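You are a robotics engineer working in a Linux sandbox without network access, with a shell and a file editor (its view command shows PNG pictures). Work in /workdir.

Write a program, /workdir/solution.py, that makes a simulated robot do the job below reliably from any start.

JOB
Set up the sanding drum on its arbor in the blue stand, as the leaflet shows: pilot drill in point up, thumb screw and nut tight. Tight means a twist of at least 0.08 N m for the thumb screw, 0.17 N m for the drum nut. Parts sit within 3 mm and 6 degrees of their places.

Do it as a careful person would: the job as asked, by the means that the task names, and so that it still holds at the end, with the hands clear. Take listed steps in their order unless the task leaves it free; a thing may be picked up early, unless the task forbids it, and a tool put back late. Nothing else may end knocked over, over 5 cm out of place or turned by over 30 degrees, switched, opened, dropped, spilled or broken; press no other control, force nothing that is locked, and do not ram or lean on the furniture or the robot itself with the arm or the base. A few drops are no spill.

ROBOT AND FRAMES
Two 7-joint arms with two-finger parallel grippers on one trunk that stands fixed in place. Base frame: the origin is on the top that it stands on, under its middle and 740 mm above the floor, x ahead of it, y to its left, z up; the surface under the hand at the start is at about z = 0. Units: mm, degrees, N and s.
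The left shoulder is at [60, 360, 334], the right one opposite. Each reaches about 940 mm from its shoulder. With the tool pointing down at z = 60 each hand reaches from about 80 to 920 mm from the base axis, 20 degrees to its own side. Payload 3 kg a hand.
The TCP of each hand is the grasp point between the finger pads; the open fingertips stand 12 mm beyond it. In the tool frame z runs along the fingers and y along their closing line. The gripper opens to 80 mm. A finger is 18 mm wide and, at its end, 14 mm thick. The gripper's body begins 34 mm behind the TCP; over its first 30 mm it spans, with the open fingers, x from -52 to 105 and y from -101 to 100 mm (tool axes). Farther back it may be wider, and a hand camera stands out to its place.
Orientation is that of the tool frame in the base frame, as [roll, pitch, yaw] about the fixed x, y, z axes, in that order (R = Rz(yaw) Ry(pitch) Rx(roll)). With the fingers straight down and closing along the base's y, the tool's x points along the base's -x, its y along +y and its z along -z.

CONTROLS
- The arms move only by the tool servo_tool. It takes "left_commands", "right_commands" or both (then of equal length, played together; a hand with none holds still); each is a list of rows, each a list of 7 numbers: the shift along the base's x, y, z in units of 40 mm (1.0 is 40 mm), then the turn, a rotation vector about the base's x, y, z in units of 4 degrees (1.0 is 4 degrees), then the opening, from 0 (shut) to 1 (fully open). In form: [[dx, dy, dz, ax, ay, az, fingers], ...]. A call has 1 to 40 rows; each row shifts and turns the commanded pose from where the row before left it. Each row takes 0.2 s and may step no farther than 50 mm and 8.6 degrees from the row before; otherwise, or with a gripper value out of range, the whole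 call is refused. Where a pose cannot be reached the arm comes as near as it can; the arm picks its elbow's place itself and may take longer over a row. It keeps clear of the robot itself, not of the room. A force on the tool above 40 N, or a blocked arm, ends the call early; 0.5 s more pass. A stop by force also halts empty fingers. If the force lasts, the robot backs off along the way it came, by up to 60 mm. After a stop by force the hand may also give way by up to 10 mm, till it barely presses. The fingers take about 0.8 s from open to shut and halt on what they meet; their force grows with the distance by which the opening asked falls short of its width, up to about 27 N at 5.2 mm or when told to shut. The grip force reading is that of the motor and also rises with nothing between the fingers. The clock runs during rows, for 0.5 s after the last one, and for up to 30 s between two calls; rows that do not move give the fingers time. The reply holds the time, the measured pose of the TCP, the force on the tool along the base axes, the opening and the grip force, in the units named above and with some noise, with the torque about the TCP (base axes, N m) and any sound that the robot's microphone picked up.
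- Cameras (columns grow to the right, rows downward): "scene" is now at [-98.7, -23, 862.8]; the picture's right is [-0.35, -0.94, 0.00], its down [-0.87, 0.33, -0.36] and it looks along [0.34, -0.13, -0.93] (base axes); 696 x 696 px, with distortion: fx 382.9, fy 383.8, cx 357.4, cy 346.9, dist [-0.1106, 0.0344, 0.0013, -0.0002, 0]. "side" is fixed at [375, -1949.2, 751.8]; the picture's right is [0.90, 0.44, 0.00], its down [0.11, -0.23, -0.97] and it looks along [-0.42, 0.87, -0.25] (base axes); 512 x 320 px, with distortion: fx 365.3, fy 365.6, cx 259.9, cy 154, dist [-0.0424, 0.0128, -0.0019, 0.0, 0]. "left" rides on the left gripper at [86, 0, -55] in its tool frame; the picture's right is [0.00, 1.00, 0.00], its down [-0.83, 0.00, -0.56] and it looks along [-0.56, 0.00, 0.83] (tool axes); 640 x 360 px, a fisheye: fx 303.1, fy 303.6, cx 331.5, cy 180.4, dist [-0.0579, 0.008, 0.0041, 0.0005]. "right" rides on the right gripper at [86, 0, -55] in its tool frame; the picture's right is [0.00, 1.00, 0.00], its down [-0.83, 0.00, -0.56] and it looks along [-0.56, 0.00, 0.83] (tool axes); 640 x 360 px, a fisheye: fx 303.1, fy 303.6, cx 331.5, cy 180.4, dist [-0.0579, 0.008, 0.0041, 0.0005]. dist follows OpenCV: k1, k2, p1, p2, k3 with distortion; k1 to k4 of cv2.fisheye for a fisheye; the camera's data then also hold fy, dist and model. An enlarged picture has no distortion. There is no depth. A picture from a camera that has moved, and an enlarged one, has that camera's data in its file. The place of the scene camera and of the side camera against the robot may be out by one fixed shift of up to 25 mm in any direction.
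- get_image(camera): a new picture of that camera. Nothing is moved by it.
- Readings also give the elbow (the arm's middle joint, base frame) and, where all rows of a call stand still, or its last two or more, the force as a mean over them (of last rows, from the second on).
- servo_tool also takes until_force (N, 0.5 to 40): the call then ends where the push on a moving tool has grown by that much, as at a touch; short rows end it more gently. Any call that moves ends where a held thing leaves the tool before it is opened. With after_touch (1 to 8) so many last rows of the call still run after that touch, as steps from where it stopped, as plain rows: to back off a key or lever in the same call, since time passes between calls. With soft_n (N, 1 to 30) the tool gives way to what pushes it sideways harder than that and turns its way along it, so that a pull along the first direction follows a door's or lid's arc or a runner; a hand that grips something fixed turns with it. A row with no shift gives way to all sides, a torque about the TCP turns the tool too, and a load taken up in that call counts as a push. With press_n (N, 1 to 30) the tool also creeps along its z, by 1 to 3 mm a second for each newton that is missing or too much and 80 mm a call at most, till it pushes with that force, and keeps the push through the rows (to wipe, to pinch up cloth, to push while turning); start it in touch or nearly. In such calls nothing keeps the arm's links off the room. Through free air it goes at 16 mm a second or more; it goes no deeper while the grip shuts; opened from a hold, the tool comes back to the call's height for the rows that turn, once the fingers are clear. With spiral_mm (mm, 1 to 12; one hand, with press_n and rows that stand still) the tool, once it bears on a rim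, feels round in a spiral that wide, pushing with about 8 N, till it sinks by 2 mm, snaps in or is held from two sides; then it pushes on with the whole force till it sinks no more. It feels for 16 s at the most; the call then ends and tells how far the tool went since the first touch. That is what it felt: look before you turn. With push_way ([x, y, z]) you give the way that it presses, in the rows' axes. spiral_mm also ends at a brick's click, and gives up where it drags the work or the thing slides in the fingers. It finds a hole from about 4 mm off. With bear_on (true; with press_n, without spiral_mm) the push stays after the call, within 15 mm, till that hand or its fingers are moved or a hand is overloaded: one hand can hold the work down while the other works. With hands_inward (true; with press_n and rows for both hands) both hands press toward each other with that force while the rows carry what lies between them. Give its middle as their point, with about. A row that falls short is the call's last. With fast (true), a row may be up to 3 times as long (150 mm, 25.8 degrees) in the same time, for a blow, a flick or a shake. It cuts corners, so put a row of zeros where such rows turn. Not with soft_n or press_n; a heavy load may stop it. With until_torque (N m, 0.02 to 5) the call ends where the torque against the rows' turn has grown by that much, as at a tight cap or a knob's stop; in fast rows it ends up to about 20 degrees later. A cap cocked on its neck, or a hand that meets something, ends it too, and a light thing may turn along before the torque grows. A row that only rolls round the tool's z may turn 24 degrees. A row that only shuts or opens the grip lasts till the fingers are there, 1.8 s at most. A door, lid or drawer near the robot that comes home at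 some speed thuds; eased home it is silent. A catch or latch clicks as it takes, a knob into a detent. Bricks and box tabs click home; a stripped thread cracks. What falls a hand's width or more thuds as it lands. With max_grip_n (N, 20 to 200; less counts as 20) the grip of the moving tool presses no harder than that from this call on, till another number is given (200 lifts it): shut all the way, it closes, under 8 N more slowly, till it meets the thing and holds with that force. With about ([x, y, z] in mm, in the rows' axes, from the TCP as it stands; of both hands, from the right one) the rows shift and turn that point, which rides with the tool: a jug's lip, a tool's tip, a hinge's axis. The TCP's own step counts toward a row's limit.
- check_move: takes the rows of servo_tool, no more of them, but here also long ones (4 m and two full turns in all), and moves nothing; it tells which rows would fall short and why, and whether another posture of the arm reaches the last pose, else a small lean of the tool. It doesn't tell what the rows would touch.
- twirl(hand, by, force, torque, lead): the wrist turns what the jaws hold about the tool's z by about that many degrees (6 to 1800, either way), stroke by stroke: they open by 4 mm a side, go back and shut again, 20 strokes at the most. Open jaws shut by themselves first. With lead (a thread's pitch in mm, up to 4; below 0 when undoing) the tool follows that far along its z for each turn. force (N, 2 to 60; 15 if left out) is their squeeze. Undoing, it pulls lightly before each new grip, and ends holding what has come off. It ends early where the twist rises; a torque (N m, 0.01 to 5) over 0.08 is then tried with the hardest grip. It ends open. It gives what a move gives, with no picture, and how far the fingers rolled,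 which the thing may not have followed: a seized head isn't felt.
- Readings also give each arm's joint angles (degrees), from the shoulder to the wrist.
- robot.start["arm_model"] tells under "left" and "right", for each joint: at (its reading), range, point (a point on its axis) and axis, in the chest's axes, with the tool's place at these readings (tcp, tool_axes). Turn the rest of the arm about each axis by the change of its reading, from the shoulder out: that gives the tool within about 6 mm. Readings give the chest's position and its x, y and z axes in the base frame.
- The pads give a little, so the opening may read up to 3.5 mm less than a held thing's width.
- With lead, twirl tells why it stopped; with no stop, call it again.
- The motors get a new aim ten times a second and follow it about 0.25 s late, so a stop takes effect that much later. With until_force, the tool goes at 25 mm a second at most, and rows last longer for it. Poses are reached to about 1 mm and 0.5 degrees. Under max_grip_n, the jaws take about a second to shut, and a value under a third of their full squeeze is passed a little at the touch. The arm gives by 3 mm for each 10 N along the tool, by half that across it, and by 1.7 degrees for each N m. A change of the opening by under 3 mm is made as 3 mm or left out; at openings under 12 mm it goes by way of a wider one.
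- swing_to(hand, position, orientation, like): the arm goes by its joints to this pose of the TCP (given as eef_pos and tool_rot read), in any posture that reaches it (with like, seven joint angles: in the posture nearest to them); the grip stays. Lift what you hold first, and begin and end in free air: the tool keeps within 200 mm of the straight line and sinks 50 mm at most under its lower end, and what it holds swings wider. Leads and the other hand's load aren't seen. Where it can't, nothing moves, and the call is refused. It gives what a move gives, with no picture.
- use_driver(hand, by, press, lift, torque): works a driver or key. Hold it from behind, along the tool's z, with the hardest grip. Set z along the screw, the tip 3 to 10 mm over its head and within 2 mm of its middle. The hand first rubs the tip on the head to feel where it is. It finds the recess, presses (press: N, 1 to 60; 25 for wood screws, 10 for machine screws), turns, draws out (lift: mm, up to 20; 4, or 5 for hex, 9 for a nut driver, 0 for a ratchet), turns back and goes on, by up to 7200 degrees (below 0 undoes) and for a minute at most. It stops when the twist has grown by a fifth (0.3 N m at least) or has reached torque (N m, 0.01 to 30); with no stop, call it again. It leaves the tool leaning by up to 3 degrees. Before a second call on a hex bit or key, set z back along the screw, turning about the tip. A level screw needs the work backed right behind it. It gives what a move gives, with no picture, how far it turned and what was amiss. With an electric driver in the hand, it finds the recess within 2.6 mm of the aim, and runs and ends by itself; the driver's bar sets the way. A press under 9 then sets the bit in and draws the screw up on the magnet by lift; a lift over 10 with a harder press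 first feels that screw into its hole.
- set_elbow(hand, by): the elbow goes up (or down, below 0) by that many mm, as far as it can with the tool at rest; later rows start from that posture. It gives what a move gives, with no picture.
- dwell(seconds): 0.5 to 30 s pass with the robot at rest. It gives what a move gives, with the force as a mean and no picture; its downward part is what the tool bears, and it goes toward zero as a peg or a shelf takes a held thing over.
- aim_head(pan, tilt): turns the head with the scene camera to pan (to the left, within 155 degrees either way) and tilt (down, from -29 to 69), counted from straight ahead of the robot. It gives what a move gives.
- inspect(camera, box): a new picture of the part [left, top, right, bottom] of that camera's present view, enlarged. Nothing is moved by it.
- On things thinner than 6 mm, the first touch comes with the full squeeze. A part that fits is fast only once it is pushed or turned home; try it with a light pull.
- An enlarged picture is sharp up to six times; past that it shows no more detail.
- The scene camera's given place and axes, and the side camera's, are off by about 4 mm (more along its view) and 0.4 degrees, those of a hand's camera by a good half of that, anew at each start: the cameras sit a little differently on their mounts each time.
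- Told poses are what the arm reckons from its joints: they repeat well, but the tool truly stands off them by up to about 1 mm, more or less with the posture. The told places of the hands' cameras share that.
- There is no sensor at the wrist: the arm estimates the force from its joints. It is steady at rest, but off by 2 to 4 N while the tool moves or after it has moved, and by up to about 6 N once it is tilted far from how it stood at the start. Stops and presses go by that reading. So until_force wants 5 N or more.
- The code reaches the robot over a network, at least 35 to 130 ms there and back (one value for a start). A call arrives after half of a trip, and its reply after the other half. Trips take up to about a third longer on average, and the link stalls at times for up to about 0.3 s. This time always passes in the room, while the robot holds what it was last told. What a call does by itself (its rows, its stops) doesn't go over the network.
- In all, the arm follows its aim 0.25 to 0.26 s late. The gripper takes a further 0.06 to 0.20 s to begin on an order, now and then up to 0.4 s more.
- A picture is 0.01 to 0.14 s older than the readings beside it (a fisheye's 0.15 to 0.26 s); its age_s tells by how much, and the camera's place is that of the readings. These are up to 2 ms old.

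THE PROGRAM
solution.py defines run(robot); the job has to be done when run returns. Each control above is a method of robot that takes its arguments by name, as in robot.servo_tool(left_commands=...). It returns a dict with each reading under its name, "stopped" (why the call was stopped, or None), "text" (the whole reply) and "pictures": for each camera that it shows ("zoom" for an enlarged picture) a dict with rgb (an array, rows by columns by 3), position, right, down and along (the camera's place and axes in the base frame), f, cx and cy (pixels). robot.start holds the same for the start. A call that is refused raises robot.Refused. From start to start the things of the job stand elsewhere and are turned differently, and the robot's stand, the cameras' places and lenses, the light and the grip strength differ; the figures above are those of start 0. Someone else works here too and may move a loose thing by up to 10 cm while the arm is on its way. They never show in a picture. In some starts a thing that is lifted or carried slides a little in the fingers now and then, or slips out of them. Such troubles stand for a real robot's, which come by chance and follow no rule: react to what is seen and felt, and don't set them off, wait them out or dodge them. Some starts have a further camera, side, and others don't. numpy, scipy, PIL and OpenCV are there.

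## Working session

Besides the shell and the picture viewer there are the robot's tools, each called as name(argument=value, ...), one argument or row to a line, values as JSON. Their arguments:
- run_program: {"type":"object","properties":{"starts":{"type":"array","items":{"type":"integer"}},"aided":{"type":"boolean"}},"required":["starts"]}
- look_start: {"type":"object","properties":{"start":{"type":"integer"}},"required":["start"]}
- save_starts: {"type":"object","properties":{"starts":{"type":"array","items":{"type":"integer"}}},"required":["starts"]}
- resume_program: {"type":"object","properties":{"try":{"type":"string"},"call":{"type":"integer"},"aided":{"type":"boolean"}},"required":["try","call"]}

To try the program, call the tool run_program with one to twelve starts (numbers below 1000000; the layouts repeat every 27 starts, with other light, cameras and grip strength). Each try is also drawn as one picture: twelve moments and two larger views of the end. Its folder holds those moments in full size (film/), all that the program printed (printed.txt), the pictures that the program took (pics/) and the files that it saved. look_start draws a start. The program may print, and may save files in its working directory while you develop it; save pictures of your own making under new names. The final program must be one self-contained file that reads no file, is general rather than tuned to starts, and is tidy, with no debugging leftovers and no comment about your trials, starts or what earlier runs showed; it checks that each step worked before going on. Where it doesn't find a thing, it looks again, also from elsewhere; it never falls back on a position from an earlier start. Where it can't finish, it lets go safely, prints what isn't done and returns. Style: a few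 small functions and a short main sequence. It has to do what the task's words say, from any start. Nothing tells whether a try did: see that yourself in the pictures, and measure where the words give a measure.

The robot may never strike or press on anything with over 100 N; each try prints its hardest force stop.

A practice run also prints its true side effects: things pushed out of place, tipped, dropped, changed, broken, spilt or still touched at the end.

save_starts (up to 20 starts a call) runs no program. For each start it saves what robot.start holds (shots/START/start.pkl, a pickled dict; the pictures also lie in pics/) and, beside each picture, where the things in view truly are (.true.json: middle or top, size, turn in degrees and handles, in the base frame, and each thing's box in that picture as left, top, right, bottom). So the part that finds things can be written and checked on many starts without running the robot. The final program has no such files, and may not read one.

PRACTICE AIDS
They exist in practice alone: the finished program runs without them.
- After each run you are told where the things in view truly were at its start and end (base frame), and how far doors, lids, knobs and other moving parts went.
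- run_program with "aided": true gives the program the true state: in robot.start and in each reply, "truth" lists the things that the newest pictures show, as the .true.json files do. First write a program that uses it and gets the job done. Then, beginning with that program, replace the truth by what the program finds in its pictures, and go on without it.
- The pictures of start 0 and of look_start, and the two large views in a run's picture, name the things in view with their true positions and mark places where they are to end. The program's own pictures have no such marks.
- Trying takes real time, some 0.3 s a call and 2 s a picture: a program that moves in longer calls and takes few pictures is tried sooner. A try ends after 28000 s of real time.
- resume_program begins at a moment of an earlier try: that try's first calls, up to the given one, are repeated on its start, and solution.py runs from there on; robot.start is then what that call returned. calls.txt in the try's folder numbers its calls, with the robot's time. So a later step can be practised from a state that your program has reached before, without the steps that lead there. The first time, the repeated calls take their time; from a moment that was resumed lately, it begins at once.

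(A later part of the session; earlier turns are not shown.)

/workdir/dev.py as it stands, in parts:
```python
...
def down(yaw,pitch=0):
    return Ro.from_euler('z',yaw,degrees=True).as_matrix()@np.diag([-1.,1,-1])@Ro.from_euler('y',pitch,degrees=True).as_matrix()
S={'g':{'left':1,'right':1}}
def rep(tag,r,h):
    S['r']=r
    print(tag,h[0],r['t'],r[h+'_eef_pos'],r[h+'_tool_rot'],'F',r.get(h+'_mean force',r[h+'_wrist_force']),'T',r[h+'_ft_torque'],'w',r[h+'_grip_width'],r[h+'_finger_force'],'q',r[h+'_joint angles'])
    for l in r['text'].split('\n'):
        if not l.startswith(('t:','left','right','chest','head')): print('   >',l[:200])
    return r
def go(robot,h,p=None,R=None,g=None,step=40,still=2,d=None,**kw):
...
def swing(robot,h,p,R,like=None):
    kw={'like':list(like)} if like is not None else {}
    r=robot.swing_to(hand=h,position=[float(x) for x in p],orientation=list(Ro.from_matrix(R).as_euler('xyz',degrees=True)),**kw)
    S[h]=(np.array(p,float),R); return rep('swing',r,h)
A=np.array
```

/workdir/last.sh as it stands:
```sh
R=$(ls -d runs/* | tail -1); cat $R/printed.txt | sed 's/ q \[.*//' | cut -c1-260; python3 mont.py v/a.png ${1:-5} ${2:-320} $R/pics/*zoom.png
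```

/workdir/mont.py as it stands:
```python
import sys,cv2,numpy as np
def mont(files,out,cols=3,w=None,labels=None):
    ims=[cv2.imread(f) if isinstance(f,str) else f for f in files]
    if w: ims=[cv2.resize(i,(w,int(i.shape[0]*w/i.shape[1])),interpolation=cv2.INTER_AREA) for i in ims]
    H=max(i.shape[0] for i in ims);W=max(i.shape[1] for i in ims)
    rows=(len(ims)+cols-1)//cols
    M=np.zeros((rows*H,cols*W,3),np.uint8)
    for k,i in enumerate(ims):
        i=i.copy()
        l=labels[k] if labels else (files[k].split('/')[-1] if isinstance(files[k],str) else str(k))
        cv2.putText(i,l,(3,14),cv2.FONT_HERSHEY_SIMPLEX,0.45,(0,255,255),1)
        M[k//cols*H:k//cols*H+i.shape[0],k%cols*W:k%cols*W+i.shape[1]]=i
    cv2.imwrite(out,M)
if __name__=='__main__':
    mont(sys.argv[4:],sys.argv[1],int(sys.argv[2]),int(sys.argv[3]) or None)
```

```bash
cd /workdir; sh last.sh 6 300 | grep -E "until|max_grip|press|>" | grep -v "as much as" | sed 's/ T \[[^]]*\]//' | cut -c1-150
```

```text
go [394.  79.   5.] {'until_force': 5} l 94.8 [394.1, 79.1, 12.4] [-179.9, 0.0, 180.0] F [-0.5, 0.2, 0.6] w 63.0 0.1
go [394.   79.   13.2] {'max_grip_n': 200} l 98.2 [394.2, 79.0, 13.5] [-179.8, 0.0, 180.0] F [-0.73, 0.15, -0.2] w 0.0 20.9
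   > stops so far: 1, the hardest at 44 N
   > stopped in row 4 (left hand): the force on the tool passed its limit at 44 N (the readings are from after the stop); the commanded pose is now th
go [ 355.  -135.   167.5] {'until_force': 8} l 104.2 [357.3, -139.1, 211.4] [180.0, 0.9, 135.0] F [-1.3, 0.4, 2.8] w 0.0 0.0
   > stops so far: 1, the hardest at 44 N
go [ 357.3 -139.1  211.4] {'press_n': 6, 'spiral_mm': 3} l 121.5 [360.0, -139.2, 211.3] [180.0, 1.2, 133.9] F [-0.64, 0.43, 6.66] w 0.0 0.0
   > the left tool went since the first touch: [2.1, 0.4, 0.1]
   > stops so far: 1, the hardest at 44 N
   > stops so far: 1, the hardest at 44 N
   > stops so far: 1, the hardest at 44 N
   > stops so far: 1, the hardest at 44 N
   > stops so far: 1, the hardest at 44 N
   > stops so far: 1, the hardest at 44 N
   > stops so far: 1, the hardest at 44 N
   > stops so far: 1, the hardest at 44 N
go [ 296. -218.    5.] {'until_force': 5} r 139.2 [296.1, -217.7, 12.5] [179.9, 0.0, 179.9] F [0.0, 1.5, 2.2] w 54.3 0.0
   > stops so far: 1, the hardest at 44 N
   > stops so far: 1, the hardest at 44 N
go [ 296. -218.   15.] {'max_grip_n': 20} r 142.8 [296.2, -217.6, 14.5] [-180.0, 0.1, 179.8] F [-0.51, 1.14, 0.84] w 34.2 15.2
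   > stops so far: 1, the hardest at 44 N
   > stops so far: 1, the hardest at 44 N
   > stops so far: 1, the hardest at 44 N
   > stops so far: 1, the hardest at 44 N
go [ 355.  -135.   167.5] {'until_force': 8} r 151.8 [355.0, -134.9, 166.6] [-179.9, 0.0, 135.1] F [-0.19, 0.93, 1.73] w 36.5 16.3
   > stops so far: 1, the hardest at 44 N
   > stops so far: 1, the hardest at 44 N
   > stops so far: 1, the hardest at 44 N
   > stops so far: 1, the hardest at 44 N
   > stops so far: 1, the hardest at 44 N
   > stops so far: 1, the hardest at 44 N
   > stops so far: 1, the hardest at 44 N
   > stops so far: 1, the hardest at 44 N
go [ 267. -367.    5.] {'until_force': 5} l 168.2 [272.2, -346.4, 205.2] [-179.9, -0.1, 138.5] F [-1.1, 0.5, 0.8] w 54.5 0.1
   > stops so far: 1, the hardest at 44 N
   > stops so far: 1, the hardest at 44 N
go [ 272.2 -346.3  207. ] {'max_grip_n': 20} l 172.6 [272.2, -346.2, 207.3] [-179.9, -0.1, 138.5] F [-0.49, 0.6, 0.38] w 0.0 6.4
   > stops so far: 1, the hardest at 44 N
   > stops so far: 1, the hardest at 44 N
   > stops so far: 1, the hardest at 44 N
   > stops so far: 2, the hardest at 44 N
   > stopped in row 3 (left hand): the force on the tool passed its limit at 40 N (the readings are from after the stop); the commanded pose is now th
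go [ 355.  -135.   167.5] {'until_force': 8} l 178.0 [355.3, -136.3, 211.6] [179.9, -0.3, 135.0] F [-1.3, 1.4, 2.2] w 0.0 0.0
   > stops so far: 2, the hardest at 44 N
go [ 355.3 -136.3  211.6] {'press_n': 6, 'spiral_mm': 3} l 195.2 [357.8, -136.1, 211.4] [179.6, -0.1, 134.3] F [-0.48, 0.48, 6.56] w 0.1 0.5
   > the left tool went since the first touch: [1.9, -0.1, -0.1]
   > stops so far: 2, the hardest at 44 N
   > stops so far: 2, the hardest at 44 N
   > stops so far: 2, the hardest at 44 N
   > stops so far: 2, the hardest at 44 N
   > stops so far: 2, the hardest at 44 N
   > stops so far: 2, the hardest at 44 N
   > stops so far: 2, the hardest at 44 N
   > stops so far: 2, the hardest at 44 N
go [ 440. -320.    5.] {'until_force': 5} r 213.3 [440.5, -320.5, 12.1] [179.9, 0.0, -179.9] F [0.9, 1.1, 1.8] w 53.6 0.0
   > stops so far: 2, the hardest at 44 N
   > stops so far: 2, the hardest at 44 N
go [ 440.  -320.    14.6] {'max_grip_n': 20} r 216.9 [440.4, -320.3, 14.2] [179.9, 0.0, -179.9] F [-0.24, 0.33, 0.69] w 34.0 15.8
   > stops so far: 2, the hardest at 44 N
   > stops so far: 2, the hardest at 44 N
   > stops so far: 2, the hardest at 44 N
   > stops so far: 2, the hardest at 44 N
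go [ 355.  -135.   167.5] {'until_force': 8} r 225.8 [354.8, -135.2, 166.8] [179.9, -0.2, 135.0] F [-0.01, 0.42, 0.54] w 36.5 17.8
   > stops so far: 2, the hardest at 44 N
   > stops so far: 2, the hardest at 44 N
   > stops so far: 2, the hardest at 44 N
   > stops so far: 2, the hardest at 44 N
   > stops so far: 2, the hardest at 44 N
   > stops so far: 2, the hardest at 44 N
   > stops so far: 2, the hardest at 44 N
   > stops so far: 2, the hardest at 44 N
go [ 229.7 -174.7  267.2] {'max_grip_n': 20} l 243.0 [229.7, -174.7, 267.0] [-180.0, -0.2, 144.4] F [-2.01, -0.07, 1.54] w 0.0 19.5
   > stops so far: 2, the hardest at 44 N
   > stops so far: 2, the hardest at 44 N
   > stops so far: 2, the hardest at 44 N
   > stops so far: 2, the hardest at 44 N
go [ 355.  -135.   167.5] {'until_force': 8} l 248.3 [355.6, -136.4, 211.4] [179.9, 0.2, 134.9] F [-1.4, 2.0, 1.5] w 0.0 20.1
   > stops so far: 2, the hardest at 44 N
go [ 355.6 -136.4  211.4] {'press_n': 6, 'spiral_mm': 3} l 265.4 [355.8, -138.1, 211.2] [179.8, 0.5, 134.2] F [-0.68, 0.46, 6.67] w 0.0 20.0
   > the left tool went since the first touch: [0.2, -2.1, 0.1]
   > stops so far: 2, the hardest at 44 N
   > stops so far: 2, the hardest at 44 N
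   > stops so far: 2, the hardest at 44 N
   > stops so far: 2, the hardest at 44 N
   > stops so far: 2, the hardest at 44 N
   > stops so far: 2, the hardest at 44 N
go [159. 123.   5.] {'until_force': 5} l 276.6 [158.0, 122.7, 12.8] [179.7, -0.1, 179.9] F [0.1, 0.5, 0.7] w 50.5 0.4
   > stops so far: 2, the hardest at 44 N
   > stops so far: 2, the hardest at 44 N
go [159.  123.   13.6] {'max_grip_n': 200} l 279.8 [158.5, 123.2, 13.3] [179.7, -0.1, 179.9] F [-0.67, 0.14, 1.22] w 32.6 26.8
   > stops so far: 2, the hardest at 44 N
   > stops so far: 2, the hardest at 44 N
   > stops so far: 2, the hardest at 44 N
   > stops so far: 2, the hardest at 44 N
go [ 355.  -135.   167.5] {'until_force': 8} l 288.9 [354.9, -135.0, 167.3] [179.9, -0.2, 135.0] F [-1.28, -0.48, 0.66] w 32.6 26.4
   > stops so far: 2, the hardest at 44 N
   > stops so far: 2, the hardest at 44 N
   > stops so far: 2, the hardest at 44 N
   > stops so far: 2, the hardest at 44 N
   > stops so far: 2, the hardest at 44 N
   > stops so far: 2, the hardest at 44 N
   > stops so far: 2, the hardest at 44 N
   > stops so far: 2, the hardest at 44 N
go [ 411. -397.    5.] {'until_force': 5} r 305.9 [410.9, -397.0, 12.2] [-180.0, 0.0, 176.0] F [0.2, 1.2, 1.2] w 39.5 0.1
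   > stops so far: 2, the hardest at 44 N
   > stops so far: 2, the hardest at 44 N
go [ 411.  -397.    14.7] {'max_grip_n': 200} r 309.1 [411.0, -397.2, 15.2] [-180.0, 0.1, 176.0] F [0.51, 0.17, 1.65] w 23.5 26.8
   > stops so far: 2, the hardest at 44 N
   > stops so far: 2, the hardest at 44 N
   > stops so far: 2, the hardest at 44 N
   > stops so far: 2, the hardest at 44 N
go [ 355.  -135.   167.5] {'until_force': 8} r 316.9 [355.6, -135.0, 176.8] [-179.9, -0.1, 134.8] F [0.0, 0.6, 1.1] w 23.5 26.9
   > stops so far: 2, the hardest at 44 N
```

View /workdir/v/a.png

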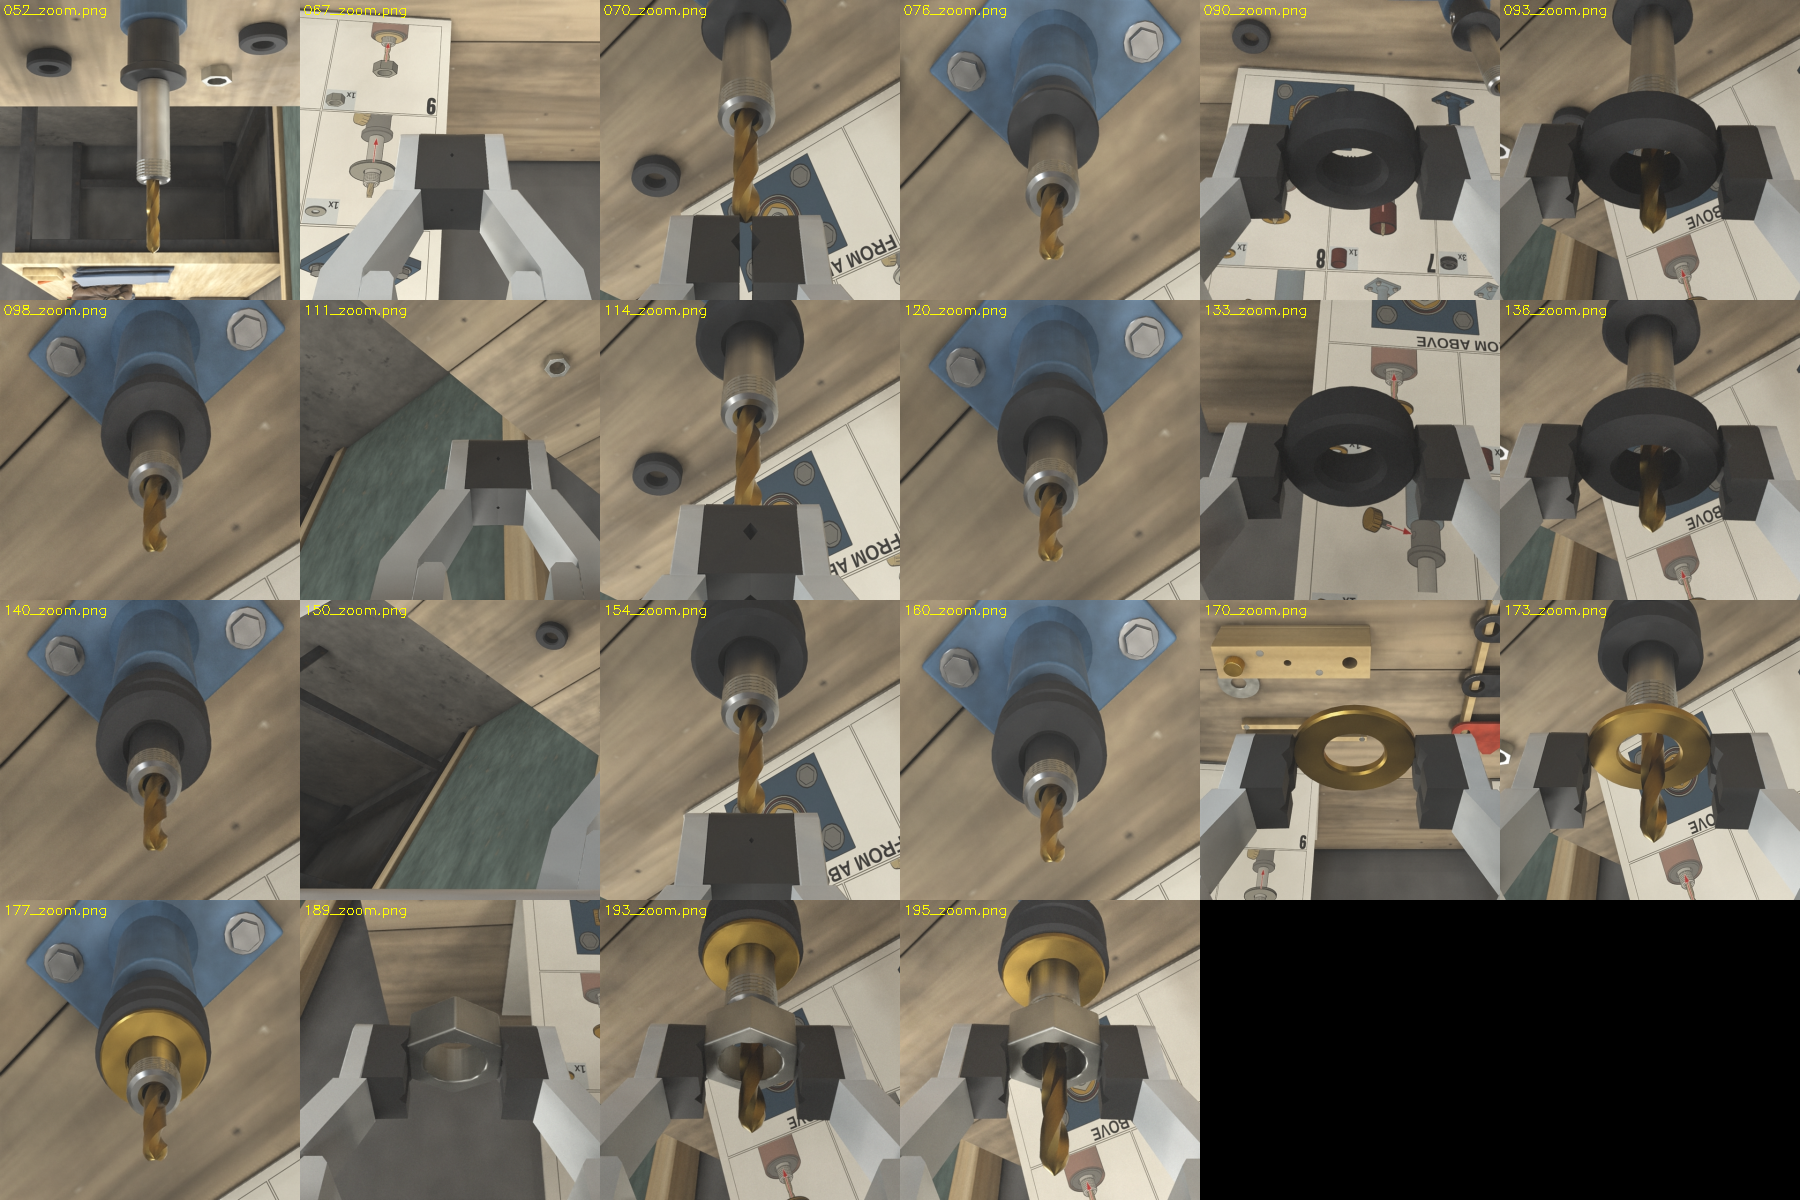

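```bash
cd /workdir
sed -i "s/if not l.startswith(('t:','left','right','chest','head'))/if not l.startswith(('t:','left','right','chest','head','stops so'))/" dev.py
cat > solution.py <<'EOF'
import sys; sys.path.insert(0,'/workdir')
from dev import *
def run(robot):
    S['r']=robot.start
    h='right'
    go(robot,'left',[400,300,400],down(0))
    go(robot,'right',[400,-400,400],down(0))
    swing(robot,'left',[130,800,400],down(80),[-80,-10,0,125,0,65,0])
    swing(robot,h,[420,-360,300],down(0),[0,-30,0,150,0,60,0])
    p0,R0=S[h]
    def chk(P,R):
        w=Ro.from_matrix(R@R0.T).as_rotvec(degrees=True)
        H=A(P)-R[:,2]*120; H[2]=max(H[2],230)
        rows=[list((H-p0)/40)+list(w/4)+[.7], list((A(P)-R[:,2]*80-H)/40)+[0,0,0,.7],list(R[:,2]*80/40)+[0,0,0,.7]]
        return robot.check_move(right_commands=rows)
    print(chk([400,-200,12],down(0)))
    for P in ([267,-367,14],[172,-294,14],[80,-507,14],[63,-178,40],[67,-89,14],[156,-154,14],[118,80,100],[303,-436,100],[624,168,100],[367,239,13],[292,-241,14]):
        az=np.degrees(np.arctan2(P[1]+360,P[0]-60)); t=time.time(); why=set()
        out=[]
        for lean in (0,15,30,45):
            s=''
            for dy in (-90,-45,0,45,90):
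                r=chk(P,down(az+dy,lean)); ok='short' not in r['text']
                s+='+' if ok else '-'
                if not ok: why.add(r['text'].split('(',1)[1].split(';')[0][:45])
            out.append(f'{lean}:{s}')
        print(P,round(np.hypot(P[0]-60,P[1]+360)),' '.join(out),round(time.time()-t),why)
    for y in (-620,-445,-270,-95,80):
        go(robot,h,[330,y-41,330],down(-90,34),1)
        robot.get_image(camera=h)
        for u in (215,448): robot.inspect(camera=h,box=[u-125,0,u+125,250])
    print('.'*2000)
EOF
```

```text
(no output)
```

run_program(
  starts=[7],
)

```text
start 7: the program ran to its end; ended at 36 s after 245 calls; force stops 0; side effects: none; picture: runs/013_start7/film.png
truly, at the start (base frame, mm): sanding arbor middle [331.0, -81.0, 55.0], turned 160.0 degrees; pilot drill middle [205.0, 10.0, 59.0], turned 90.0 degrees; wide washer middle [301.0, 96.0, 8.0], turned 82.0 degrees; rubber ring middle [287.0, -266.0, 6.0], turned -37.0 degrees; rubber ring middle [269.0, -359.0, 6.0], turned -89.0 degrees; rubber ring middle [197.0, -346.0, 6.0], turned 131.0 degrees; sanding sleeve middle [389.0, -437.0, 18.0], turned 27.0 degrees; brass washer middle [137.0, 65.0, 2.0], turned 157.0 degrees; thumb screw middle [205.0, -40.0, 34.0], turned 90.0 degrees; drum nut middle [318.0, -361.0, 6.0], turned 174.0 degrees; leaflet middle [540.0, -178.0, 133.0], turned -90.0 degrees; spur plate middle [342.0, 240.0, 14.0], turned -90.0 degrees
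truly, at the end (base frame, mm): sanding arbor middle [331.0, -81.0, 55.0], turned 160.0 degrees; pilot drill middle [205.0, 10.0, 59.0], turned 90.0 degrees; wide washer middle [301.0, 96.0, 8.0], turned 82.0 degrees; rubber ring middle [287.0, -266.0, 6.0], turned -37.0 degrees; rubber ring middle [269.0, -359.0, 6.0], turned -89.0 degrees; rubber ring middle [197.0, -346.0, 6.0], turned 131.0 degrees; sanding sleeve middle [389.0, -437.0, 18.0], turned 27.0 degrees; brass washer middle [137.0, 65.0, 2.0], turned 157.0 degrees; thumb screw middle [205.0, -40.0, 34.0], turned 90.0 degrees; drum nut middle [318.0, -361.0, 6.0], turned 174.0 degrees; spur plate middle [342.0, 240.0, 14.0], turned -90.0 degrees; inner plate middle [255.0, 240.0, 14.0], turned -90.0 degrees; leaflet middle [540.0, -178.0, 133.0], turned -90.0 degrees; pin link middle [165.0, 710.0, 29.0], turned -90.0 degrees; inner plate middle [180.0, 240.0, 14.0], turned -90.0 degrees; bush link middle [255.0, 710.0, 17.0], turned -90.0 degrees
 31.1 [329.5, -311.7, 330.1] [179.9, -34.1, 90.1] F [1.08, -0.3, -0.91] T [0.06, 0.28, -0.1] w 80.2 0.0 q [-17.4, -50.8, 4.8, 163.8, 37.4, 79.5, 64.1]
go [ 330. -136.  330.]  r 33.2 [329.9, -135.5, 330.3] [179.9, -34.2, 90.1] F [0.59, -0.5, -1.32] T [0.07, 0.08, 0.1] w 80.2 0.1 q [-3.0, -50.4, 27.5, 162.1, 60.0, 67.6, 80.9]
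go [330.  39. 330.]  r 35.4 [329.4, 38.6, 330.2] [179.9, -34.1, 90.1] F [0.38, 0.86, -0.63] T [-0.09, 0.04, -0.08] w 80.2 0.1 q [-3.1, -33.4, 51.4, 145.7, 69.8, 50.6, 93.8]
................................................................................................................................................................................................................................................................................................................................................................................................................................................................................................................................................................................................................................................................................................................................................................................................................................................................................................................................................................................................................................................................................................................................................................................................................................................................................................................................................................................................................................................................................................................................................................................................................................................................................................................................................................................................................................................................................................................................................................................................................................................................................
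```

```bash
cd /workdir; sh last.sh 5 380 | grep -v '^\.\.\.' | sed 's/ F \[.*//' | cut -c1-250
```

```text
go [400. 300. 400.]  l 2.8 [399.1, 300.1, 400.2] [-179.9, 0.0, -180.0]
go [ 400. -400.  400.]  r 4.6 [399.5, -400.0, 399.5] [-180.0, 0.0, -180.0]
swing l 8.2 [129.5, 800.0, 399.8] [180.0, -0.2, -100.0]
swing r 9.4 [420.4, -360.2, 300.5] [-179.9, 0.0, -180.0]
{'stopped': None, 'text': 'every row is in reach', 'every row is in reach': '', 'pictures': {}}
[267, -367, 14] 207 0:----- 15:-++-- 30:+++++ 45:+++++ 9 {'row 2: joint 2, 4 at its end (1 is at the sho', "row 1: the arm would meet the robot's body", 'row 1: joint 2, 4 at its end (1 is at the sho', "row 2: the arm would meet the robot's body"}
[172, -294, 14] 130 0:----- 15:----- 30:----- 45:----- 17 {"row 1: the arm would meet the robot's body", "row 3: the arm would meet the robot's body", "row 2: the arm would meet the robot's body", 'row 1: joint 2, 4 at its end (1 is at the sho', 'row
[80, -507, 14] 148 0:----- 15:----- 30:---+- 45:-+++- 17 {"row 1: the arm would meet the robot's body", 'row 1: joint 2, 4 at its end (1 is at the sho', "row 2: the arm would meet the robot's body", "row 3: the arm would meet the robot's body"}
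[63, -178, 40] 182 0:----- 15:----- 30:-++-- 45:-+--- 18 {"row 1: the arm would meet the robot's body", "row 3: the arm would meet the robot's body", 'row 3: joint 2, 4 at its end (1 is at the sho', "row 2: the arm would meet the robot's body", 'row 
[67, -89, 14] 271 0:+-+++ 15:+-+-- 30:+---- 45:+---- 20 {"row 1: the arm would meet the robot's body", "row 2: the arm would meet the robot's body", "row 3: the arm would meet the robot's body"}
[156, -154, 14] 227 0:----- 15:-+++- 30:+++++ 45:+++-- 12 {'row 2: joint 2, 4 at its end (1 is at the sho', "row 1: the arm would meet the robot's body", 'row 1: joint 2, 4 at its end (1 is at the sho', "row 2: the arm would meet the robot's body"}
[118, 80, 100] 444 0:+++++ 15:++++- 30:++--- 45:++--- 14 {"row 1: the arm would meet the robot's body", "row 2: the arm would meet the robot's body", 'row 1: the arm would meet the other arm'}
[303, -436, 100] 255 0:----- 15:++++- 30:+++++ 45:+++++ 8 {'row 3: joint 2, 4 at its end (1 is at the sho', "row 3: the arm would meet the robot's body"}
[624, 168, 100] 773 0:+++++ 15:+---+ 30:+---+ 45:+---+ 15 {'row 1: the arm is stretched'}
[367, 239, 13] 673 0:+++++ 15:+++++ 30:+---- 45:+---- 13 {'row 1: the arm would meet the other arm', 'row 1: the arm is stretched'}
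[292, -241, 14] 261 0:+---- 15:++++- 30:+++++ 45:+++++ 8 {"row 3: the arm would meet the robot's body"}
go [ 330. -661.  330.]  r 26.7 [329.9, -661.3, 330.1] [179.9, -34.2, 90.1]
go [ 330. -486.  330.]  r 28.9 [329.8, -486.3, 329.6] [179.9, -34.1, 90.1]
go [ 330. -311.  330.]  r 31.1 [329.5, -311.7, 330.1] [179.9, -34.1, 90.1]
go [ 330. -136.  330.]  r 33.2 [329.9, -135.5, 330.3] [179.9, -34.2, 90.1]
go [330.  39. 330.]  r 35.4 [329.4, 38.6, 330.2] [179.9, -34.1, 90.1]
```

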